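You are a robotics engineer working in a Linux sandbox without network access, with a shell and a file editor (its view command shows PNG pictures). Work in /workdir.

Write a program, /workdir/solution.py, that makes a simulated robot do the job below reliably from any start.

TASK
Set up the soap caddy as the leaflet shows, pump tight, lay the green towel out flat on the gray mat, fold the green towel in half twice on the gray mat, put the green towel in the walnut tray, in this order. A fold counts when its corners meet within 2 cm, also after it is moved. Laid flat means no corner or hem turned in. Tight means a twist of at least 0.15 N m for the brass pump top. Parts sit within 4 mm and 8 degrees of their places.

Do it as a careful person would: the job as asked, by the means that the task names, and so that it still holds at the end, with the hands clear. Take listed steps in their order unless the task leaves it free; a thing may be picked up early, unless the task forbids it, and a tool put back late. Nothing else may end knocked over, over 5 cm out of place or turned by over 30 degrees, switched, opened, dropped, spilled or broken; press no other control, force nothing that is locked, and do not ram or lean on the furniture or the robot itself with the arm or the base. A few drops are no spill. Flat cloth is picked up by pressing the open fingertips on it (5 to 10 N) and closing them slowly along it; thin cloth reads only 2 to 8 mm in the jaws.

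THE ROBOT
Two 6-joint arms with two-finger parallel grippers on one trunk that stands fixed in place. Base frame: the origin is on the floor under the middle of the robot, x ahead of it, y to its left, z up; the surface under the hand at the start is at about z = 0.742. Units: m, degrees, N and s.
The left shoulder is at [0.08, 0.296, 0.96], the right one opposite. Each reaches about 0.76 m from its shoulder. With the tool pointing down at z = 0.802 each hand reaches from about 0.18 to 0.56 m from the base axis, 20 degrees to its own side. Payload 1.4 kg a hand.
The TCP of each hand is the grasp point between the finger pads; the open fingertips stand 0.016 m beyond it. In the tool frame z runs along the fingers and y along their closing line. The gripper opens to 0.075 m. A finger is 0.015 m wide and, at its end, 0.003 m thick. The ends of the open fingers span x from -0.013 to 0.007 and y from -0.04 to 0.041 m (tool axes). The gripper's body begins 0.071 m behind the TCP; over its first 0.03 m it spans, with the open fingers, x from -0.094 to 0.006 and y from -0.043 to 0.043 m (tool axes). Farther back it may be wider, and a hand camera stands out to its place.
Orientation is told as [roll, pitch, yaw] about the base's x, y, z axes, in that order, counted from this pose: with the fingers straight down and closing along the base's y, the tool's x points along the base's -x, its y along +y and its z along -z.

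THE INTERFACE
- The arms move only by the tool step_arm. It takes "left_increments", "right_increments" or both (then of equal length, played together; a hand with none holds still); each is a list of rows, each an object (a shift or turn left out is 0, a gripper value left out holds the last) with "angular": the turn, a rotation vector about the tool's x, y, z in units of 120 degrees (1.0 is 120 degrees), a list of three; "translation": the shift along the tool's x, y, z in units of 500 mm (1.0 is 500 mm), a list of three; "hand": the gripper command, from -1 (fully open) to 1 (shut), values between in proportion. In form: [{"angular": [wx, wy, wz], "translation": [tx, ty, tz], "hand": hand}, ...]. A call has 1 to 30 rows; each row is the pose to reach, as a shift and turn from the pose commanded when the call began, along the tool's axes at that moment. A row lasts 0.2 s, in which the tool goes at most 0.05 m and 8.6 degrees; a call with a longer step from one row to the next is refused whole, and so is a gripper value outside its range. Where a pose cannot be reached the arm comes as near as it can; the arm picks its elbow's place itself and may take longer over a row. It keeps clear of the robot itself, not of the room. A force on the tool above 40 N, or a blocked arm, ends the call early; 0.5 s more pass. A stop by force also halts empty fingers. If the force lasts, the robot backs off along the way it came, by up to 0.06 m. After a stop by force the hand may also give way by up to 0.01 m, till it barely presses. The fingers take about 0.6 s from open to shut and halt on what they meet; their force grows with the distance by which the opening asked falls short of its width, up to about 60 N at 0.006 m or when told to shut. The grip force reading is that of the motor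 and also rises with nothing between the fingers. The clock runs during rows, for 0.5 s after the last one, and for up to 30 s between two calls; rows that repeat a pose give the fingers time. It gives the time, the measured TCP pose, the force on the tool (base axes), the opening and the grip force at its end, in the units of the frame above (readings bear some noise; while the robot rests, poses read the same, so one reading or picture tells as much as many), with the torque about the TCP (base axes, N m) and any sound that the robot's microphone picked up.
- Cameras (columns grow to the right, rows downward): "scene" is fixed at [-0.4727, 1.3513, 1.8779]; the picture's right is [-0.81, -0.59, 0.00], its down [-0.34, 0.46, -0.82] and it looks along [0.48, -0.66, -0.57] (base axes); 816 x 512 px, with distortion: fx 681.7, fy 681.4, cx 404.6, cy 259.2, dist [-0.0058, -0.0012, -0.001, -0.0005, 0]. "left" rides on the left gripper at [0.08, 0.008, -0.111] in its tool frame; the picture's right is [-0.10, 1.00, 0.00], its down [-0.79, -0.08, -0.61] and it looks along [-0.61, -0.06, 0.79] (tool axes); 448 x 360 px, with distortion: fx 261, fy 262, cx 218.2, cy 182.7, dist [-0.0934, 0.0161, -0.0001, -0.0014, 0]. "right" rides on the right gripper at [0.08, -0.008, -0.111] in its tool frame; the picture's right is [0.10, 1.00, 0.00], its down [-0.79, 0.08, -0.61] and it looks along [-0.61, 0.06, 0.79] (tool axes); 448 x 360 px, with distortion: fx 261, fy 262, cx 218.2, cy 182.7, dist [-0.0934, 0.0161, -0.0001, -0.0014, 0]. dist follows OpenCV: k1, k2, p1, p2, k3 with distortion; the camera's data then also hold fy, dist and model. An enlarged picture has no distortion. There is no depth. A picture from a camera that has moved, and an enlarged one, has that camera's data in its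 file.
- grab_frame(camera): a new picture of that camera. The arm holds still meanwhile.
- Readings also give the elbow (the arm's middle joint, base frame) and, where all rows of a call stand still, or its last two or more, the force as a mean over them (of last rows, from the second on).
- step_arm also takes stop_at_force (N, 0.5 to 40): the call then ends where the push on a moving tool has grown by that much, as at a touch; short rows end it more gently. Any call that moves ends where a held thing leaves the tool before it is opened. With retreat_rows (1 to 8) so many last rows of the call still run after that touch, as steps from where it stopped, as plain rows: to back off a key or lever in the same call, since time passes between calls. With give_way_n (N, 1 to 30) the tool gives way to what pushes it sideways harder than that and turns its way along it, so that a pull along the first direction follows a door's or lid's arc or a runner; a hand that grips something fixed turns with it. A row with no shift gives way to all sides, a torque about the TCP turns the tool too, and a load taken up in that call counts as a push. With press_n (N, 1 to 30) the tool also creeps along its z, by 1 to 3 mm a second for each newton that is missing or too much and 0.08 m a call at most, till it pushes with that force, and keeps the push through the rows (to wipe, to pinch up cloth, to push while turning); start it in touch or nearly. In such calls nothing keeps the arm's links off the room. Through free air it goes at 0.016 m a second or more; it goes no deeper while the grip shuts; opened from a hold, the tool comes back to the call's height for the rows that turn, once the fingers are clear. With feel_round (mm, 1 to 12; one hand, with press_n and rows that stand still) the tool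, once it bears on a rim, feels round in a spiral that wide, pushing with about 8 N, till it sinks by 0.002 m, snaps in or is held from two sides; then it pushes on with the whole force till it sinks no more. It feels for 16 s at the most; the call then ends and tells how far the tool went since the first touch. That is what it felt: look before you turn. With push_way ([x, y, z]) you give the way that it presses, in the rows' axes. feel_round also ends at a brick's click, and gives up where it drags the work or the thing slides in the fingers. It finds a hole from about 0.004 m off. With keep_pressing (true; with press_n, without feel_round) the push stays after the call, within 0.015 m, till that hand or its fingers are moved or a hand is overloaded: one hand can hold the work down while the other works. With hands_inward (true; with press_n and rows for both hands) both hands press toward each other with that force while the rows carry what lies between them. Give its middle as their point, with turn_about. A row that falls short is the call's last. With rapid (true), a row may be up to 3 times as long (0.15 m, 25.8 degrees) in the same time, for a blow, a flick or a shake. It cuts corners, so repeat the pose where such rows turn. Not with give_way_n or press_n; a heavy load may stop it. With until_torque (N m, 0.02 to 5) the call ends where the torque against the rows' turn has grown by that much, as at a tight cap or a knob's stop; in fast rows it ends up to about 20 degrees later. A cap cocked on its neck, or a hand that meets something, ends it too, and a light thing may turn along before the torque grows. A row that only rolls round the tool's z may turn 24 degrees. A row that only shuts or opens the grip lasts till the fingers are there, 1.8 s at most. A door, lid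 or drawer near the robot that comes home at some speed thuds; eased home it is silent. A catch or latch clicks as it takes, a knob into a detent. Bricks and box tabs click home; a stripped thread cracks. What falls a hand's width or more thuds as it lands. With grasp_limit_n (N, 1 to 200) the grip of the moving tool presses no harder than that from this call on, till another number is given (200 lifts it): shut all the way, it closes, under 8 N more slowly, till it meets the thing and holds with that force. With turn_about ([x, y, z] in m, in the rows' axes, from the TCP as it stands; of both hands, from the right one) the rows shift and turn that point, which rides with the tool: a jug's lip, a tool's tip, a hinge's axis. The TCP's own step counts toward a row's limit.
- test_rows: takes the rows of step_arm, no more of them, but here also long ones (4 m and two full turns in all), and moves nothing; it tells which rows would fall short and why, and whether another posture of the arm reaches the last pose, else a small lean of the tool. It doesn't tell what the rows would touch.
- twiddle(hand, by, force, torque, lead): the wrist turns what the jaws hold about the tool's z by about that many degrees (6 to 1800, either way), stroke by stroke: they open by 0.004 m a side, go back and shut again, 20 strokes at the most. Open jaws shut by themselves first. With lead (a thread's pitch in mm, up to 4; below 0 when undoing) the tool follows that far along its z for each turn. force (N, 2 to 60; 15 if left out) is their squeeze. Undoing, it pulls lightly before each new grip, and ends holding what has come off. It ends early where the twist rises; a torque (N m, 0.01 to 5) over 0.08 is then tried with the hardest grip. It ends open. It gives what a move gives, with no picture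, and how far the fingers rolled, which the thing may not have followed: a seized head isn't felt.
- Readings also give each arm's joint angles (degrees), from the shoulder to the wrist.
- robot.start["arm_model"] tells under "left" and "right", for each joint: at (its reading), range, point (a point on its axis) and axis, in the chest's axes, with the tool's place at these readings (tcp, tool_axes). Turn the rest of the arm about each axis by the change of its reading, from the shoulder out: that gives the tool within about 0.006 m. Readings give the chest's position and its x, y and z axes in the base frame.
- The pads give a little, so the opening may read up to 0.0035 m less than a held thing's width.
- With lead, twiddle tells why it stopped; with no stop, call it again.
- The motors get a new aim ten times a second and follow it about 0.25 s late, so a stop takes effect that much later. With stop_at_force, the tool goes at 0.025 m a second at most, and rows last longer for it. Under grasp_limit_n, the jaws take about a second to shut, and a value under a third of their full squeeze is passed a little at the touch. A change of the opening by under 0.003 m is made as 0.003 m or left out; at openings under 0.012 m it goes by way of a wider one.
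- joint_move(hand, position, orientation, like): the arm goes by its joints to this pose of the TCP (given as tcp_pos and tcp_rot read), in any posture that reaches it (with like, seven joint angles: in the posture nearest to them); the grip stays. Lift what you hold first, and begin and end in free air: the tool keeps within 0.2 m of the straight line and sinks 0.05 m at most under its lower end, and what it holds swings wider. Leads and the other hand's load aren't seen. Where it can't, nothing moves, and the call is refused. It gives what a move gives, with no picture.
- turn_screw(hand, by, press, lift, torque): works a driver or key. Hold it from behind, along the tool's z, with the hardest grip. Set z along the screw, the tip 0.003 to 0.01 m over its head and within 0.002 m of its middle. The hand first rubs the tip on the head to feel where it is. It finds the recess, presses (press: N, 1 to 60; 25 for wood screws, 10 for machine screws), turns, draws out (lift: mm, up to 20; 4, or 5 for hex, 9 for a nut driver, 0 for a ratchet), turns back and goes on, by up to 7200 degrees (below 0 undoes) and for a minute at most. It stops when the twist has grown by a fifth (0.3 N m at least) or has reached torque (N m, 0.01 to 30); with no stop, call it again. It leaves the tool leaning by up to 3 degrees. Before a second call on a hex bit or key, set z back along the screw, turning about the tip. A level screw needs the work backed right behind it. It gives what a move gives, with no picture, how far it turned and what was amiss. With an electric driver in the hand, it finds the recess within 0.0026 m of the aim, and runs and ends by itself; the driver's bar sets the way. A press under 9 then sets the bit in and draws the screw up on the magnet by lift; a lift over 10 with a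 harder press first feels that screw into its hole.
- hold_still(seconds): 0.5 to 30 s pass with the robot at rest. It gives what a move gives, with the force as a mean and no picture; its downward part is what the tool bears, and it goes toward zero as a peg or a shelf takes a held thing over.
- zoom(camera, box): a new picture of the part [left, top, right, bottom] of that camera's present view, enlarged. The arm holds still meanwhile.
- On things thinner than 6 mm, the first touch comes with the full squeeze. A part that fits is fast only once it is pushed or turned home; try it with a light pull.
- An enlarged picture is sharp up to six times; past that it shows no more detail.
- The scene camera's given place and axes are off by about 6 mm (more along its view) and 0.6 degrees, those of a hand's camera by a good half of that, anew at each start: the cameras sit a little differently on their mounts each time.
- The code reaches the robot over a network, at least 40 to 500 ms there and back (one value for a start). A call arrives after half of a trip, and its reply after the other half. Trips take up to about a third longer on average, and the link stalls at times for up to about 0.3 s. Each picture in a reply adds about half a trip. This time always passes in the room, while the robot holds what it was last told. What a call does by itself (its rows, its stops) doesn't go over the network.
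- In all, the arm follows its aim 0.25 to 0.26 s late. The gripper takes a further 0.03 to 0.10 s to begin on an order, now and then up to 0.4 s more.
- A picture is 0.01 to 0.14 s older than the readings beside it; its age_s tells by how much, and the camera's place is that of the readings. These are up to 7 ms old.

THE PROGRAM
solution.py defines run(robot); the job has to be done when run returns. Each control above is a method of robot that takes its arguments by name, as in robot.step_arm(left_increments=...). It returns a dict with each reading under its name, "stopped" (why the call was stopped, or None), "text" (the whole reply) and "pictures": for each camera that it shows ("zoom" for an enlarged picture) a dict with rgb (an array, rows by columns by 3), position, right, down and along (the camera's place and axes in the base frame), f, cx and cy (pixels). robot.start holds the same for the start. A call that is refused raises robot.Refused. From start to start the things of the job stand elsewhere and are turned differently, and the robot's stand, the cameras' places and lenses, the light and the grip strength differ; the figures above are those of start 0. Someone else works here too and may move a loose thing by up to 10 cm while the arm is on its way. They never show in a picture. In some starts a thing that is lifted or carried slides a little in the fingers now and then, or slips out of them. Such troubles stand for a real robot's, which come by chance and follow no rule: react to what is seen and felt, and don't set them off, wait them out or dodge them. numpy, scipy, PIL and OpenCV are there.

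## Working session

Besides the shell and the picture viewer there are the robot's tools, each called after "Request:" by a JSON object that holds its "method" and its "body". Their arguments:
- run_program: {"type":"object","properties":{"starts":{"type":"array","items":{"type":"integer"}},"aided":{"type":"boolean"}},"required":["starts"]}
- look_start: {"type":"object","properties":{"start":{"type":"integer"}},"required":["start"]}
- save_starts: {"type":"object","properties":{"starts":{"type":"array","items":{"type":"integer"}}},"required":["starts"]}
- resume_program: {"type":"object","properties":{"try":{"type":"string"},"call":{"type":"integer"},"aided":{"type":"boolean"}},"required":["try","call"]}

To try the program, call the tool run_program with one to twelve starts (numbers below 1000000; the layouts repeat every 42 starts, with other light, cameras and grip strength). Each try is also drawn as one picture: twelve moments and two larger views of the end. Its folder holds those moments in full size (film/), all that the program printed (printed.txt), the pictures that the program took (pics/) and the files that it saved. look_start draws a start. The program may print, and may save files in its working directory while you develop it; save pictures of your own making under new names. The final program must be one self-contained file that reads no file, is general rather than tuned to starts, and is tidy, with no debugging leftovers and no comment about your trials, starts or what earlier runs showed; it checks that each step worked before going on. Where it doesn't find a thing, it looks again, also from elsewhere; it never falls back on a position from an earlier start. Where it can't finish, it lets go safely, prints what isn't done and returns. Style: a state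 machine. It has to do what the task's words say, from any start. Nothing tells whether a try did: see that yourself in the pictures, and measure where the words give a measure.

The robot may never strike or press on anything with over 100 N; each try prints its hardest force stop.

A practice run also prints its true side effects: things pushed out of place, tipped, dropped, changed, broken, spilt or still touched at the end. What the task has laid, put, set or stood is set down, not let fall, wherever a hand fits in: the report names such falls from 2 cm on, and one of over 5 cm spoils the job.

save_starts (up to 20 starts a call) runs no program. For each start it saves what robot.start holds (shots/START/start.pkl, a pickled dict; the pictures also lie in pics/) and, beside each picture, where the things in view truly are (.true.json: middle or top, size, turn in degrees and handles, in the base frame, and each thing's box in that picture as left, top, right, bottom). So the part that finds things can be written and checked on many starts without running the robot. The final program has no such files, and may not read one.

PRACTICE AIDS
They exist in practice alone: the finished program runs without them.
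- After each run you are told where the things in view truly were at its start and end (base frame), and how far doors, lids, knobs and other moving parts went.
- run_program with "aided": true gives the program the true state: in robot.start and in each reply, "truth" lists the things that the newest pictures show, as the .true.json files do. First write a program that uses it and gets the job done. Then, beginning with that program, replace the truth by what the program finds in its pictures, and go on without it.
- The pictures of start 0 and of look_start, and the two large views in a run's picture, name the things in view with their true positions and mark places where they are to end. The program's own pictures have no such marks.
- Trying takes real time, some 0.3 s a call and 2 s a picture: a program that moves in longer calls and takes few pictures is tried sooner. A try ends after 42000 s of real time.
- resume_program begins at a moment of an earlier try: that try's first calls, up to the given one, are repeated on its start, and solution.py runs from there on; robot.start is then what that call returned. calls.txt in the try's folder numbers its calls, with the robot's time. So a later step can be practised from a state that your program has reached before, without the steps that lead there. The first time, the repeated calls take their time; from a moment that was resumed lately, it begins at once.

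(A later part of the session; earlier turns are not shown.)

```bash
cd /workdir/dev && cat src/30_vision.py
```

```text
# ---------------------------------------------------------------- pictures

WHOLE_VIEW = [0, 0, 448, 360]
OPPONENT = np.array([[3.0, -3.0, 0.0], [0.0, 2.0, -2.0], [1 / 3, 1 / 3, 1 / 3]], np.float32)
HUE = np.array([[1.0, -1.0, 0.0], [0.0, 1.0, -1.0], [1 / 3, 1 / 3, 1 / 3]], np.float32)


def blur(image, sigma):
    return cv2.GaussianBlur(image, (0, 0), sigma)


def sample(image, pixels):
    """The image's values at these pixels (... x 2), interpolated; zero outside of it."""
    flat = np.clip(pixels.reshape(-1, 2), -1e4, 1e4).astype(np.float32)
    padded = np.zeros((len(flat) // 1024 + 1, 1024, 2), np.float32)
    padded.reshape(-1, 2)[:len(flat)] = flat
    values = cv2.remap(image, padded, None, cv2.INTER_LINEAR)
    return values.reshape((-1,) + image.shape[2:])[:len(flat)].reshape(pixels.shape[:-1] + image.shape[2:])


def disc(radius):
    return cv2.getStructuringElement(cv2.MORPH_ELLIPSE, (2 * radius + 1, 2 * radius + 1))


class View:
    """One picture of a hand's camera, with the best knowledge of where it was taken from."""
    SLACK = np.array([0.003, 0.002, 0.002, 0.003, 0.003, 0.003])

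    def __init__(self, picture, arm, usual_wood=None):
        rig = arm.rig
        self.rig, self.opening = rig, arm.width
        self.rgb = blur(np.asarray(picture['rgb'], np.float32), 0.7)
        self.focal, self.middle = picture['f'], np.array([picture['cx'], picture['cy']]) - 0.5
        self.joints = backward(rig.side, stated_camera(picture) @ inverse(rig.stated_mount))
        self.basis = rig.basis(self.joints, arm.play)
        self.slack = arm.slack
        self.update()
        self.free = self.beside_gripper()
        self.hue = np.log(blur(self.rgb, 0.8) + 4) @ HUE.T
        self.wood = self.table_colour(usual_wood)
        self.cache = {}

    def update(self):
        frames = link_frames(self.rig.side, self.joints + self.basis @ self.rig.values[:13] + self.slack)
        self.pivots, self.axes = joint_axes(frames)
        self.tool, self.stretch = self.rig.tool(frames), self.rig.stretch(frames)
        self.camera = self.tool @ self.rig.mount()
        self.eye = self.camera[:3, 3]

    def coarse(self):
        """The same view in a third of its size."""
        small = copy.copy(self)
        small.rgb, small.hue, small.free = (blur(image, 1.0)[::3, ::3] for image in (self.rgb, self.hue, self.free))
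        small.focal, small.middle, small.cache = self.focal / 3, self.middle / 3, {}
        return small

    def local(self, points):
        return (points - self.eye) @ self.camera[:3, :3]

    def project(self, points):
        local = self.local(points)
        return self.middle + self.focal * local[..., :2] / np.maximum(local[..., 2:], 1e-4)

    def rays(self, pixels):
        flat = (np.asarray(pixels, float) - self.middle) / self.focal
        return unit(flat @ self.camera[:3, :2].T + self.camera[:3, 2])

    def on_level(self, pixels, height):
        rays = self.rays(pixels)
        return self.eye + rays * ((height - self.eye[2]) / np.minimum(rays[..., 2:], -1e-6))

    def beside_gripper(self):
        """1 where the picture shows the room, 0 at its border and where it shows the hand itself."""
        free = np.zeros(self.rgb.shape[:2], np.uint8)
        free[1:-1, 1:-1] = 1
        palm = block((0.1, 0.1 + self.opening / 3, 0.03), 0.001, -0.094) - [0.044, 0, 0]
        fingers = finger_points(self.opening).reshape(2, -1, 3)
        hulls = [palm] + [f[f[:, 0] > -0.05] for f in fingers] + [f[f[:, 2] < -0.027] for f in fingers]
        for points in hulls:
            pixels = np.round(self.project(apply(self.tool, points))).astype(np.int32)
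            cv2.fillConvexPoly(free, cv2.convexHull(pixels), 0)
        margin = 0.011 if self.rig.values.any() else 0.04
        return cv2.erode(free, disc(int(self.focal * margin) + 1)).astype(np.float32)

    def blank(self, balls):
        """Leaves out the part of the picture that these balls cover."""
        for centre, radius, depth in zip(balls.centres, balls.radii, self.local(balls.centres)[:, 2]):
            if depth > 0.5 * norm(centre - self.eye):
                size = self.focal * (radius + 0.008) * norm(centre - self.eye) / depth ** 2
                cv2.circle(self.free, np.round(self.project(centre)).astype(int).tolist(), int(size), 0, -1)

    def table_colour(self, usual):
        """Colour of the table's wood in this picture; the usual one where little of it shows."""
        rows, columns = np.mgrid[0:self.rgb.shape[0]:4, 0:self.rgb.shape[1]:4]
        spots = self.on_level(np.stack([columns, rows], -1), TABLE)
        hue = self.hue[rows, columns]
        wood = (self.free[rows, columns] > 0) & (spots[..., 0] > 0.3) & (spots[..., 0] < 0.85)
        wood &= (np.abs(spots[..., 1]) < 0.7) & (hue[..., 1] > 0.21) & (hue[..., 1] < 0.48)
        wood &= (hue[..., 0] > 0.05) & (hue[..., 0] < 0.26) & (hue[..., 2] > 4.35)
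        if wood.sum() > 400:
            return np.median(hue[wood], 0)
        return np.array([0.16, 0.33, 4.9], np.float32) if usual is None else usual

    def likeness(self, colour):
        """From 0 to 1 for each pixel: whether its colour lies within these bounds."""
        key = np.asarray(colour).tobytes()
        if key not in self.cache:
            hue = self.hue - self.wood
            inside = np.minimum(hue - colour[0], colour[1] - hue) / [0.02, 0.04, 0.15]
            self.cache[key] = np.clip(inside.min(-1) + 0.5, 0, 1).astype(np.float32)
        return self.cache[key]

    def edge_field(self):
        """Strength and direction of the picture's edges, as a vector of the doubled angle."""
        if 'edges' not in self.cache:
            tones = np.log(blur(self.rgb, 1.4) + 15) @ OPPONENT.T
            across, down = cv2.Sobel(tones, cv2.CV_32F, 1, 0), cv2.Sobel(tones, cv2.CV_32F, 0, 1)
            xx, yy, xy = (across ** 2).sum(-1), (down ** 2).sum(-1), (across * down).sum(-1)
            self.cache['edges'] = np.stack([xx - yy, 2 * xy], -1) / (xx + yy + 0.04)[..., None]
        return self.cache['edges']

    def in_sight(self, points, solids):
        seen = np.ones(points.shape[:-1], bool)
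        for solid in solids:
            seen &= ~solid.hides(self.eye, points)
        return seen

    def shows(self, points, solids=()):
        return (sample(self.free, self.project(points)) > 0.99) & self.in_sight(points, solids)

    def share_of(self, thing, solids):
        """How much of the thing's outline this view shows."""
        seen = self.shows(self.outline(thing, thing.pose)[0], solids)
        return seen.sum() / (len(seen) + 1)

    def outline(self, thing, pose, spacing=5):
        """Points on the thing's outline and rims: places, outward directions in the picture, pieces.

        Rim points have the piece number -1.
        """
        places, outwards, numbers, hulls = [np.zeros((0, 3))], [np.zeros((0, 2))], [np.zeros(0, int)], []
        for number, piece in enumerate(thing.pieces):
            world = apply(pose, piece)
            world = world[self.local(world)[:, 2] > 0.01]
            if len(world) < len(piece):
                continue
            pixels = self.project(world)
            ring = cv2.convexHull(pixels.astype(np.float32), returnPoints=False)[:, 0]
            following = np.roll(ring, -1)
            sides = pixels[following] - pixels[ring]
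            normals = unit(sides[:, ::-1] * [1, -1])
            run = np.concatenate([[0], np.cumsum(norm(sides))])
            count = int(np.clip(run[-1] / spacing, 6, 90))
            stations = (np.arange(count) + 0.5) * run[-1] / count
            side = np.searchsorted(run, stations) - 1
            part = (stations - run[side]) / np.diff(run)[side]
            near, far = self.local(world[ring[side]])[:, 2], self.local(world[following[side]])[:, 2]
            part = (part * near / (part * near + (1 - part) * far))[:, None]
            places.append(world[ring[side]] * (1 - part) + world[following[side]] * part)
            outwards.append(normals[side])
            numbers.append(np.full(count, number))
            hulls.append((number, normals, (normals * pixels[ring]).sum(-1)))
        places, outwards, numbers = np.vstack(places), np.vstack(outwards), np.concatenate(numbers)
        keep = np.ones(len(places), bool)
        for number, normals, levels in hulls if len(hulls) > 1 else ():
            keep &= (numbers == number) | ((self.project(places) @ normals.T - levels).max(-1) > 1.5)
        places, outwards, numbers = places[keep], outwards[keep], numbers[keep]
        rim = apply(pose, thing.rims[:, :3])
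        if len(rim) and unit(self.eye - rim[0]) @ pose[:3, 2] > 0.25:
            out = thing.rims[:, 3:] @ pose[:3, :3].T * 1e-4
            normals = unit((self.project(rim + np.cross(out, pose[:3, 2])) - self.project(rim))[:, ::-1] * [1, -1])
            normals *= np.sign(((self.project(rim + out) - self.project(rim)) * normals).sum(-1))[:, None]
            places, outwards = np.vstack([places, rim]), np.vstack([outwards, normals])
            numbers = np.concatenate([numbers, np.full(len(rim), -1)])
        return places, outwards, numbers

    def edge_marks(self, thing, reach, solids):
        """Finds the picture's edges within reach (pixels) of the thing's expected ones.

        Gives the thing's own points, the pixels found, their directions, and how many were sought.
        """
        places, outwards, numbers = self.outline(thing, thing.pose)
        seen = self.shows(places, solids)
        places, outwards, is_rim = places[seen], outwards[seen], numbers[seen] < 0
        pixels = self.project(places)
        steps = np.arange(-reach - 1, reach + 1.01, 0.25)
        track = pixels[:, None] + outwards[:, None] * steps[:, None]
        sideways = outwards[:, None, ::-1] * [1, -1]
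        profile = sum(sample(self.rgb, track + sideways * k) for k in (-1.5, 0, 1.5)) / 3
        change = ((profile[:, 8:] - profile[:, :-8]) / (profile.mean(1, keepdims=True) + 15)) @ OPPONENT.T
        strength = np.where(is_rim[:, None], change[..., 2], norm(change))
        peaks = (strength >= np.roll(strength, 1, 1)) & (strength >= np.roll(strength, -1, 1))
        peaks[:, [0, -1]] = False
        weighed = strength * peaks * np.exp(-0.5 * (steps[4:-4] / reach) ** 2)
        found = pixels + outwards * steps[4:-4][weighed.argmax(1)][:, None]
        good = (weighed.max(1) > 0.045) & (sample(self.free, found) > 0.99)
        return apply(inverse(thing.pose), places[good]), found[good], outwards[good], len(places)

    def match(self, thing, pose, offsets, solids):
        """Sum of the evidence along the outline for each offset of the pose, and the points counted."""
        places, outwards, numbers = self.outline(thing, pose, 6)
        seen = self.in_sight(places, solids)
        outwards, numbers = outwards[seen], numbers[seen]
        pixels = self.project(places[seen] + offsets[:, None])
        free = sample(self.free, pixels) > 0.9
        doubled = np.stack([outwards[:, 0] ** 2 - outwards[:, 1] ** 2, 2 * outwards.prod(-1)], -1)
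        edge = (sample(self.edge_field(), pixels) * doubled).sum(-1)
        like = self.likeness(thing.colour)
        step = sample(like, pixels - 2.5 * outwards) - sample(like, pixels + 2.5 * outwards)
        plain = (numbers < 0) | (numbers == 5)
        return (np.where(plain, edge, (edge + step) / 2) * free).sum(-1), free.sum(-1)


def stated_camera(picture):
    pose = shift(picture['position'])
    pose[:3, :3] = Rotation.from_matrix(np.stack([picture[k] for k in ('right', 'down', 'along')], -1)).as_matrix()
    return pose


def others(things, *but):
    """The solids of all things that are known, but for the given ones."""
    return [solid for thing in things if thing not in but for solid in thing.solids()]


def evidence(views, thing, pose, solids, offsets=np.zeros((1, 3))):
    """How well the pictures bear out the thing at each offset of the pose: about 0 to 1."""
    sums, counts = zip(*(view.match(thing, pose, offsets, solids) for view in views))
    return sum(sums) / (sum(counts) + 15)


def best_pose(views, thing, poses, solids, span, step, plane=np.eye(3)[:2]):
    """The best of these poses, each tried at offsets up to span in a plane, and its evidence."""
    ticks = np.arange(-round(span / step), round(span / step) + 1) * step
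    offsets = np.stack(grid(ticks, ticks), -1) @ plane
    scores = np.array([evidence(views, thing, pose, solids, offsets) for pose in poses])
    which, where = np.unravel_index(scores.argmax(), scores.shape)
    return shift(offsets[where]) @ poses[which], scores.max()


def ranked(tries):
    return sorted(tries, key=lambda pair: -pair[1])


class Chart:
    """A grid on a level plane, onto which pictures are laid."""

    def __init__(self, low, high, height, cell):
        self.low, self.height, self.cell = np.array(low, float), height, cell
        x, y = np.meshgrid(np.arange(low[0], high[0], cell), np.arange(low[1], high[1], cell))
        self.points = np.stack([x, y, np.full(x.shape, height)], -1)

    def place(self, cells):
        cells = np.asarray(cells, float)
        return np.concatenate([self.low + cells * self.cell, np.full(cells.shape[:-1] + (1,), self.height)], -1)

    def cells(self, places):
        return (places[..., :2] - self.low) / self.cell

    def votes(self, views, colour, solids=()):
        """For each cell, how many pictures show the colour there, and how many show the cell at all."""
        total, count = np.zeros((2,) + self.points.shape[:2], np.float32)
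        for view in views:
            seen = view.shows(self.points, solids)
            total += sample(view.likeness(colour), view.project(self.points)) * seen
            count += seen
        return total, count

    def patches(self, views, colour, width, number, solids=()):
        """The likeliest middles of a patch of this colour and width."""
        total, count = self.votes(views, colour, solids)
        share = total / (count + 0.5)
        score = blur(share, 0.3 * width / self.cell) - 0.7 * blur(share, 0.8 * width / self.cell)
        found = []
        for _ in range(number):
            _, top, _, cell = cv2.minMaxLoc(score)
            if top > 0.03:
                found.append(self.place(cell))
            cv2.circle(score, cell, int(0.8 * width / self.cell), -1.0, -1)
        return found


# ---------------------------------------------------------------- fitting

def firmness(spread, axes=np.eye(3)):
    """Inverse covariance of a pose from its spread along and about these axes."""
    frame = np.kron(np.eye(2), axes)
    return frame @ np.diag(1 / np.square(spread)) @ frame.T


UNSURE = firmness([0.1, 0.1, 0.0001, 0.001, 0.001, 0.5])
ON_TABLE = firmness([0.02, 0.02, 0.0001, 0.001, 0.001, 0.3])
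ROLLING = firmness([0.01, 0.01, 0.0005, 0.05, 0.05, 0.1])
ANY_WAY = firmness([0.01, 0.01, 0.01, 0.2, 0.2, 0.1])
FINGER_APEX = np.array([0.0055, 0.0018, 0.0155])


def usual_freedom(thing):
    """How firmly a thing at rest keeps its pose in a fit."""
    if thing.name == 'candle' and abs(thing.pose[2, 2]) > 0.9:
        return firmness([0.02, 0.02, 0.0001, 0.001, 0.001, 0.001])
    return ROLLING if thing.name == 'pump' else ON_TABLE


def fingertip_marks(views):
    """Where one hand's open fingertips show in whole views, as (tool point, pixel) pairs."""
    first = views[0]
    steady = np.percentile([view.rgb.mean(-1) for view in views], 75, axis=0).astype(np.float32)
    marks = []
    for way in (-1, 1):
        tip = (FINGER_APEX + [0, first.opening / 2, 0]) * [1, way, 1]
        window = first.project(apply(first.tool, tip)) + np.stack(np.meshgrid(*[np.arange(-16, 16, 0.125)] * 2), -1)
        patch = sample(steady, window)
        dark = patch < (np.median(patch[:40]) + np.percentile(patch[-40:], 12)) / 2
        _, labels, stats, _ = cv2.connectedComponentsWithStats(dark.astype(np.uint8))
        if len(stats) > 1:
            finger = labels == 1 + stats[1:, cv2.CC_STAT_AREA].argmax()
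            row = finger.any(1).argmax()
            if row > 8:
                marks.append((tip, window[row, int(np.nonzero(finger[row:row + 16])[1].mean())]))
    return marks


class Fit:
    """Least squares that brings the things' edges onto those in the pictures.

    It varies the poses of the loose things (a dict of their firmness), each picture's own small
    joint errors unless the cameras count as known, and the calibration of the given rigs.
    """

    def __init__(self, views, loose, fixed, scenery, rigs=(), known_cameras=False):
        self.views, self.loose, self.scenery = views, loose, scenery
        self.things = list(loose) + list(fixed)
        self.rigs, self.slack_views = list(rigs), [] if known_cameras else views
        self.first_pose = {thing: thing.pose for thing in loose}
        self.columns, self.size = {}, 0
        for owner in [*self.rigs, *self.slack_views, *loose]:
            count = len(Rig.SPREAD) if owner in self.rigs else 6
            self.columns[owner] = np.arange(self.size, self.size + count)
            self.size += count
        self.tips = []
        for rig in self.rigs:
            whole = [view for view in views if view.rig is rig and view.focal < 300]
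            self.tips += [(whole[0], *mark) for mark in fingertip_marks(whole)]

    def run(self, reaches=(5, 3, 2)):
        for reach in reaches:
            marks = [(view, thing, *view.edge_marks(thing, reach, others(self.scenery, thing))[:3])
                     for view in self.views for thing in self.things]
            self.solve([mark for mark in marks if len(mark[2]) > 5], max(0.6, reach / 4))

    def solve(self, marks, tolerance, rounds=3):
        for _ in range(rounds):
            self.matrix, self.slope = np.zeros((self.size, self.size)), np.zeros(self.size)
            self.add_priors()
            for view, thing, points, pixels, outwards in marks:
                self.add_marks(view, thing, apply(thing.pose, points), pixels, outwards, tolerance)
            for view, tip, pixel in self.tips:
                self.add_marks(view, None, apply(view.tool, [tip, tip]), np.array([pixel, pixel]), np.eye(2), 20)
            self.take_step(-np.linalg.solve(self.matrix, self.slope))

    def add(self, columns, matrix, slope):
        self.matrix[np.ix_(columns, columns)] += matrix
        self.slope[columns] += slope

    def add_priors(self):
        for rig in self.rigs:
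            self.add(self.columns[rig], rig.firmness(), rig.firmness() @ rig.values)
        for view in self.slack_views:
            self.add(self.columns[view], np.diag(View.SLACK ** -2), view.slack / View.SLACK ** 2)
        for thing, firm in self.loose.items():
            self.add(self.columns[thing], firm, firm @ np.concatenate(between(self.first_pose[thing], thing.pose)))

    def add_marks(self, view, thing, places, pixels, outwards, tolerance):
        """Adds edge marks of a thing or, without one, marks of the hand's own fingers."""
        local = view.local(places)
        miss = ((view.project(places) - pixels) * outwards).sum(-1)
        pull = np.hstack([outwards, -(outwards * local[:, :2]).sum(-1, keepdims=True) / local[:, 2:]])
        pull *= view.focal / local[:, 2:]
        world_pull = pull @ view.camera[:3, :3].T
        by_joint = -np.einsum('njk,nk->nj', np.cross(view.axes, places[:, None] - view.pivots), world_pull)
        by_joint *= thing is not None
        by_length = -world_pull @ view.stretch * (thing is not None)
        by_rig = np.hstack([by_joint @ view.basis, -pull, -np.cross(local, pull), by_length])
        blocks = {view: by_joint, view.rig: by_rig}
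        if thing in self.loose:
            blocks[thing] = np.hstack([world_pull, np.cross(places - thing.pose[:3, 3], world_pull)])
        owners = [owner for owner in blocks if owner in self.columns]
        if owners:
            jacobian = np.hstack([blocks[owner] for owner in owners])
            weight = (1 if thing else 6) / (1 + (miss / tolerance) ** 2)
            self.add(np.concatenate([self.columns[owner] for owner in owners]),
                     jacobian.T * weight @ jacobian, jacobian.T * weight @ miss)

    def take_step(self, step):
        for rig in self.rigs:
            rig.values = rig.values + step[self.columns[rig]]
        for view in self.slack_views:
            view.slack = view.slack + step[self.columns[view]]
            view.update()
        for thing in self.loose:
            thing.pose = nudged(thing.pose, *step[self.columns[thing]].reshape(2, 3))


def scan(views, thing, middles, yaws, solids):
    """The best pose of a large thing that stands within 0.08 of any of the middles, and its evidence."""
    rough = [view.coarse() for view in views]
    poses = raised(turn('z', yaws), TABLE)
    tries = [best_pose(rough, thing, shift(middle * [1, 1, 0]) @ poses, solids, 0.08, 0.01) for middle in middles]
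    finer = turn('z', np.arange(-2, 3) * 2 * DEG)
    tries = [best_pose(views, thing, pose @ finer, solids, 0.009, 0.003) for pose, _ in ranked(tries)[:3]]
    return ranked(tries + [(None, 0.0)])[0]


def calibrate(rig, views, anchors, loose):
    """First calibration of an arm, from the things that show in its still unsure pictures.

    The anchors are sought in each picture by itself; those among them that are loose may move too.
    """
    marks = []
    for view, thing in itertools.product(views, anchors):
        yaws = bearing(thing.pose[:3, 0]) + np.arange(-12, 13, 6) * DEG
        pose, score = scan([view], thing, [thing.centre()], yaws, ROBOT_BODY)
        if score > 0.35:
            places, outwards, _ = view.outline(thing, pose, 20)
            seen = view.shows(places)
            marks.append((view, thing, apply(inverse(pose), places[seen]), view.project(places[seen]), outwards[seen]))
    if len(marks) < 4:
        raise Setback(f'the {rig.side} camera found too little to calibrate on')
    fit = Fit(views, {thing: UNSURE for thing in loose}, [t for t in anchors if t not in loose], anchors, [rig])
    for tolerance in (20, 5, 2):
        fit.solve(marks, tolerance)
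    for view in views:
        view.free = view.beside_gripper()
    fit.run((6, 4, 2))


def attitudes(thing, tumbled):
    """The ways in which a thing may rest, each with the turns about the upright that tell it apart."""
    flat, quarter = np.eye(4), np.pi / 2
    if thing.name == 'pump':
        return [(turn('y', 101 * DEG) @ turn('z', roll * DEG), np.arange(0, 360, 12)) for roll in (79, 281)]
    half_turn = np.arange(0, 180, 9)
    usual = {'bottle': half_turn[:10], 'stand': half_turn[:10], 'candle': [0],
             'caddy': np.arange(0, 360, 6)}.get(thing.name, half_turn)
    fallen = {'bottle': [turn('y', quarter)], 'candle': [turn('y', quarter)],
              'soap': [turn('y', quarter)], 'dish': [turn('y', quarter), turn('y', np.pi)]}
    return [(flat, usual)] + [(attitude, half_turn) for attitude in fallen.get(thing.name, []) if tumbled]


def seek(views, thing, scenery, area, floor=TABLE, tumbled=False):
    """Looks for a thing that rests on a floor between two corners; gives its pose and the evidence."""
    solids = others(scenery, thing)
    size = np.ptp(thing.points, axis=0)
    heights = {'pump': [0.015], 'bottle': [0.07] + [0.04] * tumbled}.get(thing.name, [0.9 * size[2]])
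    width = 0.03 if thing.name == 'pump' else size[:2].mean()
    spots = [spot for height in heights
             for spot in Chart(*area, floor + height, 0.004).patches(views, thing.colour, width, 3, solids)]
    best, model = (None, 0.0), copy.copy(thing)
    for spot in spots:
        near = sorted((v for v in views if v.shows(spot[None], solids)[0]), key=lambda v: norm(v.eye - spot) / v.focal)
        for attitude, yaws in attitudes(thing, tumbled) if near else ():
            rest = thing.resting(attitude, floor)
            if thing.name == 'pump':
                rest = shift(-apply(rest, UP * 0.015) * [1, 1, 0]) @ rest
            poses = shift(spot * [1, 1, 0]) @ turn('z', np.array(yaws) * DEG) @ rest
            model.pose, score = best_pose(near[:4], thing, poses, solids, max(0.015, width / 6), 0.003)
            if score > max(0.15, 0.7 * best[1]):
                fit = Fit(near, {model: ON_TABLE}, (), [t for t in scenery if t is not thing], known_cameras=True)
                fit.run((8, 4, 2) if width > 0.1 else (4, 2))
                best = ranked([best, (model.pose, evidence(near, thing, model.pose, solids)[0])])[0]
        if best[1] > 0.6:
            break
    return best
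```

```bash
cd /workdir/dev && cat src/40_motion.py
```

```text
# ---------------------------------------------------------------- moving

FRICTION = np.array([0.24, 0.6, 0.56, 0.28, 0.34, 0.27]) * DEG
JOINT_COST = np.array([1.3, 1.3, 1.1, 0.9, 0.9, 0.8])
TABLE_SLAB = Solid(shift([0.5, 0, TABLE - 0.5]), (2, 3, 1))
OVER_THE_TABLE = Solid(shift([0.7, 0, 0.345]), (1, 2, 1))
LINE_OF_SIGHT = unit(np.array([0.0, -0.36, 1.0]))


class Arm:
    """One arm: its latest readings, what it holds, and its calibrated kinematics.

    Joint angles are in the motors' terms, poses are true ones. The wind is how far the command
    leads each joint to overcome its friction; the slack is what the last picture showed to be off.
    """

    def __init__(self, side, start):
        self.side, self.way = side, 1 if side == 'left' else -1
        self.play, self.wind, self.slack = np.zeros((3, 6))
        self.opening = OPEN
        self.held, self.grasp = None, None
        self.note(start)
        self.rig = Rig(side, inverse(forward(side, self.joints)) @ stated_camera(start['pictures'][side]))

    def note(self, reply):
        roll, pitch, yaw = np.array(reply[f'{self.side}_tcp_rot']) * DEG
        pose = shift(reply[f'{self.side}_tcp_pos']) @ turn('z', yaw) @ turn('y', pitch) @ turn('x', roll)
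        self.joints = backward(self.side, pose @ turn('y', np.pi))
        self.width = reply[f'{self.side}_grip_width']
        self.carry_along()

    def carry_along(self):
        if self.held:
            self.held.pose = self.pose() @ self.grasp

    def frames(self, joints):
        return link_frames(self.side, joints + self.rig.error(joints, self.play) + self.slack)

    def pose(self, joints=None):
        return self.rig.tool(self.frames(self.joints if joints is None else joints))

    def solve(self, poses):
        stretch = self.rig.stretch(link_frames(self.side, backward(self.side, poses))) @ self.rig.values[19:]
        joints = backward(self.side, shift(-stretch) @ poses)
        return joints - self.rig.error(joints, self.play) - self.slack

    def outward(self, place):
        """The direction from the arm's base to a place."""
        return bearing(place - ARM_BASE[self.side])

    def balls(self, joints):
        """The arm and the hand's body as balls: centres and radii. The camera is the last."""
        frames = self.frames(joints)
        sets = [(frames[link], np.array(balls)) for link, balls in ARM_BALLS.items()]
        sets.append((self.rig.tool(frames), HAND_BALLS))
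        return (np.concatenate([apply(frame, balls[:, :3]) for frame, balls in sets], -2),
                np.concatenate([balls[:, 3] for _, balls in sets]))

    def obstacle(self, joints=None):
        joints = self.joints if joints is None else joints
        centres, radii = self.balls(joints)
        fingers = apply(self.pose(joints), finger_points(self.width)[::4])
        return Balls(np.vstack([centres, fingers]), np.concatenate([radii, np.full(len(fingers), 0.008)]))

    def room(self, joints, obstacles, points):
        """Clearance of the arm and of these points of the tool frame, for each set of joint angles."""
        centres, radii = self.balls(joints)
        links = len(radii) - len(HAND_BALLS)
        to_itself = (norm(centres[..., :links, :] - centres[..., -1:, :]) - radii[:links] - radii[-1]).min(-1)
        moving = len(ARM_BALLS[1])
        body = np.minimum(to_itself, gap(centres[..., moving:, :], radii[moving:], obstacles)) - 0.004
        return np.minimum(body, gap(apply(self.pose(joints), points), 0.0, obstacles))

    def tool_points(self):
        """The fingers and what they hold, as points of the tool frame."""
        load = [solid.skin() for solid in self.held.solids(self.grasp)] if self.held else []
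        return np.vstack([finger_points(self.width)] + load)

    def commands(self, path):
        """The joint angles to command along a path, from the present ones on, and the winds there."""
        path = np.vstack([self.joints, path])
        winds = [self.wind]
        for step in np.diff(path, axis=0):
            winds.append(np.clip(winds[-1] + 5 * step, -FRICTION, FRICTION))
        return path + winds, np.array(winds)


def joint_line(first, second):
    count = int(np.abs(second - first).max() / (1.5 * DEG)) + 1
    return np.linspace(first, second, count + 1)[1:]


def resample(values, stations, wanted):
    return np.stack([np.interp(wanted, stations, column) for column in np.transpose(values)], -1)


def as_row(step, opening):
    return {'translation': (step[:3, 3] / 0.5).tolist(),
            'angular': (Rotation.from_matrix(step[:3, :3]).as_rotvec() / (120 * DEG)).tolist(),
            'hand': float(np.clip(1 - 2 * opening / OPEN, -1, 1))}


class Body:
    """The robot with what it knows of the room: moves that keep clear of things, and pictures."""

    def __init__(self, robot):
        self.robot = robot
        self.left, self.right = Arm('left', robot.start), Arm('right', robot.start)
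        self.things = make_things()
        self.unseen = {'table': OVER_THE_TABLE, 'ahead': Solid(shift([1.02, 0, 0.88]), (1, 2, 0.3)),
                       'right': Solid(shift([0.5, -0.93, 1]), (2, 1, 2))}
        self.random = np.random.default_rng(0)
        self.wood, self.reply = {}, robot.start

    def other(self, arm):
        return self.left if arm is self.right else self.right

    def solids(self, *but):
        return others(self.things.values(), *but)

    def furniture(self):
        return [TABLE_SLAB, *ROBOT_BODY, *self.unseen.values()]

    def obstacles(self, arm, *but):
        return self.furniture() + self.solids(arm.held, *but) + [self.other(arm).obstacle()]

    def send(self, **arguments):
        """Calls step_arm and takes in its readings; tells whether the rows ran to their end."""
        self.reply = self.robot.step_arm(**arguments)
        self.left.note(self.reply)
        self.right.note(self.reply)
        if self.left.held and 'left the tool' in (self.reply['stopped'] or ''):
            self.lose(self.left)
        return not self.reply['stopped'] and 'out of reach' not in self.reply['text']

    def drive(self, paths, pace=0.04, twist=8 * DEG, wait=0, **options):
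        """Plays paths of joint angles (equally long, by arm); tells whether they ran to their end."""
        plans = {arm: arm.commands(path) for arm, path in paths.items()}
        effort = 1e-6
        for arm, (commands, _) in plans.items():
            poses = forward(arm.side, commands)
            steps = inverse(poses[:-1]) @ poses[1:]
            effort = np.maximum(effort, np.maximum(norm(steps[:, :3, 3]) / pace,
                                                   Rotation.from_matrix(steps[:, :3, :3]).magnitude() / twist))
        stations = np.concatenate([[0], np.cumsum(effort)])
        moments = np.append(np.linspace(0, stations[-1], int(np.ceil(stations[-1])) + 1), [stations[-1]] * wait)
        for first in range(0, len(moments) - 1, 30):
            chunk, rows = moments[first:first + 31], {}
            for arm, (commands, winds) in plans.items():
                poses = forward(arm.side, resample(commands, stations, chunk))
                rows[f'{arm.side}_increments'] = [as_row(step, arm.opening) for step in inverse(poses[0]) @ poses[1:]]
                arm.wind = resample(winds, stations, chunk[-1])
                for step in np.diff(resample(commands - winds, stations, chunk), axis=0):
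                    arm.play = np.clip(arm.play + step / 0.003, -1, 1)
            if not self.send(**rows, **options):
                return False
        return True

    @staticmethod
    def lose(arm):
        thing, arm.held.pose, arm.held = arm.held, None, None
        raise Setback(f'the {thing.name} slipped out of the jaws')

    def follow(self, courses, **options):
        """Moves tools through poses (equally many, by arm)."""
        paths = {arm: arm.solve(np.array(poses)) for arm, poses in courses.items()}
        for arm, path in paths.items():
            if leeway(path, JOINT_RESERVE).min() < min(0, leeway(arm.joints, JOINT_RESERVE)):
                raise Setback(f"a move lies beyond the {arm.side} arm's reach")
        return self.drive(paths, **options)

    def glide(self, arm, *poses, **options):
        """Moves the tool in straight lines through the poses."""
        corners = [arm.pose(), *poses]
        return self.follow({arm: np.vstack([line(a, b, 0.004, 2 * DEG) for a, b in zip(corners, poses)])}, **options)

    def rise(self, arm, height=0.055):
        """Lifts the tool straight up, as far of that height as it reaches."""
        path = arm.solve(raised(arm.pose(), np.arange(0.005, height + 0.001, 0.005)))
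        reachable = np.append(leeway(path, JOINT_RESERVE) >= 0, False).argmin()
        if reachable:
            self.drive({arm: path[:reachable]}, pace=0.015)

    def settle(self, arm, pose, within=0.0006, tries=3):
        """Works off what the soft joints leave of the way to a pose in free air."""
        for _ in range(tries):
            offset, vector = between(arm.pose(), pose)
            if norm(offset * [1, 1, 0.6]) < within and norm(vector) < 15 * within:
                break
            self.glide(arm, pose)

    def set_jaws(self, arms, opening, force=200, wait=1, **options):
        for arm in arms:
            arm.opening = opening
        return self.drive({arm: [arm.joints] for arm in arms}, wait=wait, grasp_limit_n=force, **options)

    def route(self, arm, goal, margin):
        """A clear path of joint angles to the goal, or None. What is held stays low, and upright if it is."""
        obstacles, points = self.obstacles(arm), arm.tool_points()
        ends = np.array([arm.joints, goal])
        end_poses, end_room = arm.pose(ends), arm.room(ends, obstacles, points)
        upright = arm.held and (end_poses @ arm.grasp)[:, 2, 2].min() > 0.95

        def allowed(joints):
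            poses = arm.pose(joints)
            needed = (end_room + 0.2 * cdist(poses[:, :3, 3], end_poses[:, :3, 3])).min(-1) - 0.002
            good = arm.room(joints, obstacles, points) >= np.minimum(margin, needed)
            return good & ((poses @ arm.grasp)[:, 2, 2] > 0.92) if upright else good

        if allowed(joint_line(*ends)).all():
            return joint_line(*ends)
        midway = line(*end_poses, 0.08, 1.0)
        lifted = [arm.solve(raised(pose, np.array([0.025, 0.05, 0.09, 0.14]))) for pose in [end_poses[0], *midway]]
        scattered = ends.mean(0) + self.random.normal(size=(120, 6)) * [0.4, 0.4, 0.4, 0.5, 0.3, 0.7]
        around = arm.solve(shift(self.random.normal(size=(50, 3)) * [0.08, 0.08, 0.008]) @ self.random.choice(midway, 50))
        stops = np.vstack(lifted + [around] * bool(arm.held) + [scattered])
        stops = np.vstack([ends, stops[(leeway(stops) > 3 * DEG) & allowed(stops)][:50]])
        costs = cdist(stops * JOINT_COST, stops * JOINT_COST) + 0.1
        if arm.held:
            costs += 12 * np.maximum(arm.pose(stops)[:, 2, 3] - end_poses[:, 2, 3].max(), 0)
        for _ in range(250):
            distances, previous = dijkstra(costs, indices=1, return_predecessors=True)
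            if not np.isfinite(distances[0]):
                break
            here, legs = 0, []
            while here != 1:
                legs.append(joint_line(stops[here], stops[previous[here]]))
                if not allowed(legs[-1]).all():
                    costs[here, previous[here]] = costs[previous[here], here] = np.inf
                    break
                here = previous[here]
            else:
                return np.vstack(legs)
        return None

    def travel(self, arm, pose, margin=0.018, **options):
        """Takes the tool to a pose on a path that keeps clear of everything known."""
        arm.slack = np.zeros(6)
        goal = arm.solve(pose)
        path = self.route(arm, goal, margin) if leeway(goal, JOINT_RESERVE) > 0 else None
        if path is None:
            raise Setback(f'no clear way for the {arm.side} arm')
        if not self.drive({arm: path}, **options):
            raise Setback(f'the {arm.side} arm was stopped on its way')

    def posture(self, arm, swing, reach, height, tilt, twist=0):
        """A pose given about the arm's own base, in degrees; swing and twist count away from the other arm."""
        way = arm.way * DEG
        place = ARM_BASE[arm.side] * [1, 1, 0] + reach * heading(swing * way) + height * UP
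        return hand_pose(place, (swing + twist) * way, tilt * DEG)

    def park(self, arm):
        self.travel(arm, self.posture(arm, -3, 0.26, 0.99, 10))

    def picture(self, arm, target=None, width=None):
        """A view from the hand's camera: the whole one, or enlarged to that width around a target."""
        box = WHOLE_VIEW
        if target is not None:
            local = apply(inverse(arm.pose() @ arm.rig.mount()), target)
            size = np.array(WHOLE_VIEW[2:])
            half = size / 2 * np.clip(260 * width / norm(local) / size[1], 0.25, 1)
            middle = np.clip(size / 2 + 255 * local[:2] / local[2], half, size - half)
            box = np.concatenate([middle - half, middle + half]).round().astype(int).tolist()
        picture = self.robot.zoom(camera=arm.side, box=box)['pictures']['zoom']
        view = View(picture, arm, self.wood.get(arm.side))
        view.blank(self.other(arm).obstacle())
        self.wood[arm.side] = view.wood
        return view

    def aim(self, arm, target, distance, unlike=(), slant=0.0, subject=None):
        """Brings the camera to look at a target, from near the given slant and unlike the given views."""
        yaw, tilt, lean, span = grid(np.arange(-180, 180, 15) * DEG, np.arange(-35, 66, 10) * DEG,
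                                     np.array([-20, 0, 20]) * DEG, distance * np.array([0.85, 1, 1.2, 1.5]))
        cameras = hand_pose(np.zeros(3), yaw, tilt, lean) @ arm.rig.mount()
        rays = cameras[:, :3, :3] @ LINE_OF_SIGHT
        eyes = target - rays * span[:, None]
        poses = hand_pose(eyes - cameras[:, :3, 3], yaw, tilt, lean)
        joints = arm.solve(poses)
        cost = 0.4 * norm((joints - arm.joints) * JOINT_COST) + 2.5 * np.abs(np.log(span / distance))
        cost += 1.5 * (np.arccos(-rays[:, 2]) - slant) ** 2
        for view in unlike:
            cost += 2 * np.exp(-(norm(rays - unit(target - view.eye)) / 0.45) ** 2)
        order = np.argsort(cost)
        obstacles, points = self.obstacles(arm), arm.tool_points()[::3]
        screens = [solid for solid in self.solids(subject) + ROBOT_BODY if solid.distance(target) > 0.015]
        for batch in np.array_split(order[leeway(joints[order]) > 4 * DEG], 8):
            for k in batch[arm.room(joints[batch], obstacles, points) > 0.025]:
                if not any(solid.hides(eyes[k], target, 0.008) for solid in screens):
                    return self.travel(arm, poses[k])
        raise Setback(f'no place for the {arm.side} camera to look from')
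```

```bash
cd /workdir/dev && cat src/50_scout.py src/90_job.py
```

```text
# ---------------------------------------------------------------- finding things

RINGS = ((0.2, 0.98, 0), (0.3, 1.04, 12), (0.35, 1.09, 30))
SWINGS = {'left': ((-40, 15, 70), (55, 20, -20), (-25, 5, 35)), 'right': ((-40, 5), (5, -25, -55), (-50, -15))}
PARTS = ('bottle', 'candle', 'stand', 'dish', 'soap', 'pump')
TABLE_AREA = ((0.12, -0.75), (0.9, 0.85))
TILES = np.stack(grid(np.arange(0.3, 0.8, 0.15), np.arange(-0.6, 0.7, 0.15), [TABLE]), -1)


def glimpse(views, thing):
    """Finds a large thing roughly, in single pictures of an arm that is not calibrated yet."""
    tries = []
    for view in views:
        middles = TILES[norm(TILES - view.on_level([224, 70], TABLE)) < 0.2]
        tries.append(scan([view], thing, middles, np.arange(0, 360, 10) * DEG, ROBOT_BODY))
    thing.pose, score = ranked(tries)[0]
    if score < 0.35:
        raise Setback(f'the {thing.name} was not found')


class Scout:
    """Finds the things with the hands' cameras, and calibrates the arms on them."""

    def __init__(self, body):
        self.body, self.things = body, body.things
        self.scenery = list(body.things.values())

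    def sweep(self, arm):
        """Views of all of the table on the arm's side."""
        views = []
        for ring, swings in zip(RINGS, SWINGS[arm.side]):
            for swing in swings:
                self.body.travel(arm, self.body.posture(arm, swing, *ring))
                views.append(self.body.picture(arm))
        return views

    def circle(self, arm, thing, distances, slant, width=None):
        """Views of a thing from different sides."""
        views, target = [], thing.centre()
        for distance in distances:
            self.body.aim(arm, target, distance, views, slant, thing)
            views.append(self.body.picture(arm, *((target, width) if width else ())))
        return views

    def find(self, views, thing, tumbled=False):
        """Sets the pose of a thing from these views, or clears it; gives the evidence."""
        solids = self.body.solids(thing) + ROBOT_BODY
        stand, caddy, bottle = (self.things[name] for name in ('stand', 'caddy', 'bottle'))
        if np.ptp(thing.points) > 0.15:
            tries = [scan(views, thing, TILES, np.arange(-28, 29, 7) * DEG, solids)]
        else:
            tries = [seek(views, thing, self.scenery, TABLE_AREA, TABLE, tumbled)]
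        if tumbled and thing.name in PARTS and caddy.pose is not None:
            area = caddy.pose[:2, 3] + [[-0.09], [0.09]]
            tries.append(seek(views, thing, self.scenery, area, TABLE + CADDY_HEIGHT, tumbled))
        for holder, height in ((stand, STAND_HEIGHT), (bottle, THREAD_START)) if thing.name == 'pump' else ():
            if holder.pose is not None:
                poses = raised(holder.pose, height) @ turn('z', np.arange(0, 360, 10) * DEG)
                tries.append(best_pose(views, thing, poses, solids, 0.03, 0.003))
        pose, score = ranked(tries)[0]
        thing.pose = pose if score > 0.15 else None
        return score

    def survey_left(self):
        """Calibrates the left arm on the caddy and finds what stands around it."""
        arm, caddy = self.body.left, self.things['caddy']
        self.body.park(self.body.right)
        views = self.sweep(arm)
        glimpse(views[:6], caddy)
        views += self.circle(arm, caddy, [0.3, 0.22] * 4, 25 * DEG)
        calibrate(arm.rig, views, [caddy], [caddy])
        for name in ('leaflet', 'mat'):
            self.find(views[:9], self.things[name])
        for name in PARTS:
            self.find(views, self.things[name])
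        loose = {thing: usual_freedom(thing) for thing in self.scenery if thing.pose is not None}
        Fit(views, loose, (), self.scenery, [arm.rig]).run((6, 3, 2))
        del self.body.unseen['table']
        if self.things['leaflet'].pose is not None:
            del self.body.unseen['ahead']

    def survey_right(self):
        """Calibrates the right arm on the mat and the tray."""
        body, mat, tray = self.body, self.things['mat'], self.things['tray']
        body.unseen['table'] = OVER_THE_TABLE
        body.park(body.left)
        views = self.sweep(body.right)
        glimpse(views[:4], tray)
        views += self.circle(body.right, tray, [0.32, 0.25] * 3, 25 * DEG)
        calibrate(body.right.rig, views, [mat, tray], [tray])
        body.unseen['right'] = Solid(shift([0.5, tray.pose[1, 3] - 0.69, 1]), (2, 1, 2))
        del body.unseen['table']

    def find_spout(self, views, span=180):
        pump = self.things['pump']
        spout = Thing('spout', pump.colour, pump.pieces[3:5], [])
        poses = pump.pose @ turn('z', np.arange(-span, span + 1, 4) * DEG)
        lowest = apply(poses, spout.points)[..., 2].min(1)
        poses = poses[lowest >= min(TABLE - 0.003, lowest.max())]
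        pose, score = best_pose(views, spout, poses, self.body.solids(pump) + pump.solids()[:2], 0, 1)
        if score > 0.2:
            pump.pose = pose

    def find_wick(self, arm, views):
        """Turns the candle's pose over if the end that shows best belies it: only the top has the wick."""
        candle, views = self.things['candle'], list(views)
        for _ in range(4):
            facing = [unit(view.eye - candle.centre()) @ candle.pose[:3, 2] for view in views]
            best = np.abs(facing).argmax()
            if abs(facing[best]) > 0.5:
                break
            self.body.aim(arm, candle.centre(), 0.21, views[2:], 55 * DEG, candle)
            views.append(self.body.picture(arm, candle.centre(), 0.14))
        end = apply(candle.pose, ball(0.003) * np.linspace(0, 1, 8)[:, None, None] + 2 * candle.middle * (facing[best] > 0))
        redness = sample(views[best].hue[..., 0], views[best].project(end))
        print(' wick', facing[best], np.median(redness) - redness.min())  # DEV
        if (np.median(redness) - redness.min() > 0.14) != (facing[best] > 0):
            candle.pose = candle.pose @ shift(2 * candle.middle) @ turn('x', np.pi)

    def refit(self, views, thing, pose, freedom, reaches):
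        """Fits a thing in these views, starting from a pose; gives its new pose and the evidence."""
        before, thing.pose = thing.pose, pose
        caddy = self.things['caddy']
        anchors = [caddy] if thing.base else []
        Fit(views, {thing: freedom}, anchors, self.scenery, known_cameras=len(views) == 1).run(reaches)
        if thing.name == 'pump' and thing is not self.body.left.held:
            self.find_spout(views)
        pose, thing.pose = thing.pose, before
        return pose, evidence(views, thing, pose, self.body.solids(thing))[0]

    def confirm(self, views, thing):
        """Fits a thing anew, from two views on also tipped; tells whether it is still about where it was."""
        solids = self.body.solids(thing)
        shifted = best_pose(views, thing, [thing.pose], solids, 0.006, 0.001)[0]
        pose, score = self.refit(views, thing, shifted, usual_freedom(thing), (6, 3, 2))
        print('confirm', thing.name, round(score, 2), end=' ')  # DEV
        if len(views) > 1:
            tips = [0 * UP, *heading(np.arange(8) * np.pi / 4) * 11 * DEG, *heading(np.arange(12) * np.pi / 6) * 22 * DEG]
            poses = [nudged(thing.pose, rise * UP, tip) for tip in tips for rise in (0, 0.005, 0.01)]
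            start = pose if score > 0.6 else best_pose(views, thing, poses, solids, 0.012, 0.002)[0]
            tipped, better = self.refit(views, thing, start, ANY_WAY, (10, 6, 3, 2))
            print(round(better, 2), np.concatenate(between(pose, tipped))[2:5] * 1e3, end=' ')  # DEV
            if better > score + 0.05:
                pose, score = tipped, better
        print(np.concatenate(between(thing.pose, pose))[[0, 1, 2, 5]] * 1e3)  # DEV
        if score >= 0.3:
            thing.pose = pose
        return score >= 0.3

    def is_gone(self, views, thing):
        """Whether these views show the thing's place, and show it empty."""
        solids = self.body.solids(thing) + ROBOT_BODY
        shown = [view for view in views if norm(view.eye - thing.centre()) < 0.45
                 and view.share_of(thing, solids) > 0.6]
        return bool(shown) and best_pose(shown, thing, [thing.pose], solids, 0.004, 0.001)[1] < 0.25

    def search(self, arm, thing, views):
        """Finds a thing that is not where it was: in these views, else from higher up, else all over the table."""
        self.body.unseen['table'] = OVER_THE_TABLE
        last = np.append((arm.pose() if thing.pose is None else thing.pose)[:2, 3], TABLE)
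        thing.pose, views = None, list(views)
        self.follow_bases()
        for distance in (0.3, 0.36):
            self.body.aim(arm, last, distance, views[-1:])
            views.append(self.body.picture(arm))
        if self.find(views, thing, tumbled=True) < 0.4:
            views += self.sweep(arm)
            if self.find(views, thing, tumbled=True) < 0.2:
                raise Setback(f'the {thing.name} was not found')
        self.follow_bases()
        del self.body.unseen['table']

    def follow_bases(self):
        for thing in self.scenery:
            if thing.base:
                thing.pose = None if thing.base.pose is None else thing.base.pose @ thing.pose_on_base

    def inspect(self, arm, thing):
        """Looks closely at a part from two sides, and checks that what stands around it is still there."""
        views = []
        for _ in range(4):
            if thing.pose is None:
                self.search(arm, thing, views)
            views, closer = [], []
            for _ in range(2):
                self.body.aim(arm, thing.centre(), 0.21, views, 20 * DEG, thing)
                views.append(self.body.picture(arm))
                closer.append(self.body.picture(arm, thing.centre(), 0.14))
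            around = [self.things[name] for name in ('caddy',) + PARTS if name != thing.name]
            gone = [other for other in around if not other.base and (other.pose is None or self.is_gone(views, other))]
            for lost in gone:
                print('lost', lost.name)  # DEV
                self.search(arm, lost, views)
            if self.confirm(closer, thing):
                return self.find_wick(arm, closer) if thing.name == 'candle' else None
            print('lost', thing.name)  # DEV
            thing.base = None
            self.search(arm, thing, views)
        raise Setback(f'the {thing.name} could not be made out')


# ---------------------------------------------------------------- the job

class Job:
    """The state machine. Each state does its step, checks it, and gives the next state.

    After a setback the hands are freed and the state is tried again, a few times at most.
    """
    TRIES = 5

    def __init__(self, robot):
        self.body = Body(robot)
        self.scout = Scout(self.body)
        self.fitter = Fitter(self.body, self.scout)
        self.troubles = (Setback, robot.Refused)
        self.states = {
            'find the things': self.find_things,
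            'seat the bottle': lambda: self.seat('bottle', 'set the pump on'),
            'set the pump on': lambda: self.seat('pump', 'tighten the pump'),
            'tighten the pump': self.tighten_pump,
            'seat the candle': lambda: self.seat('candle', 'seat the dish'),
            'seat the dish': lambda: self.seat('dish', 'seat the soap'),
            'seat the soap': lambda: self.seat('soap', None),
        }

    def find_things(self):
        self.scout.survey_left()
        return 'seat the bottle'

    def seat(self, name, following):
        if name == 'bottle':
            self.fitter.clear_the_way()
        self.fitter.place(name)
        return following

    def tighten_pump(self):
        return 'seat the candle' if self.fitter.tighten() else 'set the pump on'

    def free_hands(self):
        """Sets down what is held, opens the jaws and lifts them clear."""
        body = self.body
        if body.left.held and body.left.width > 0.012:
            body.rise(body.left)
            self.fitter.set_aside()
        for arm in (body.left, body.right):
            if arm.held:
                arm.held.pose, arm.held = None, None
            if arm.pose()[2, 3] < TABLE + 0.15:
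                body.set_jaws([arm], min(OPEN, arm.width + 0.012))
                body.rise(arm, 0.08)

    def run(self, state='find the things'):
        tries, upset = Counter(), False
        while state and tries[state] < self.TRIES:
            tries[state] += 1
            try:
                if upset:
                    self.free_hands()
                checkpoint(self.body, state)  # DEV
                state, upset = self.states[state](), False
            except self.troubles as trouble:
                print(f'Setback in "{state}": {trouble}')
                upset = True
        if state:
            steps = list(self.states)
            print('Not done:', ', '.join(steps[steps.index(state):]))


def run(robot):
    Job(robot).run()
```

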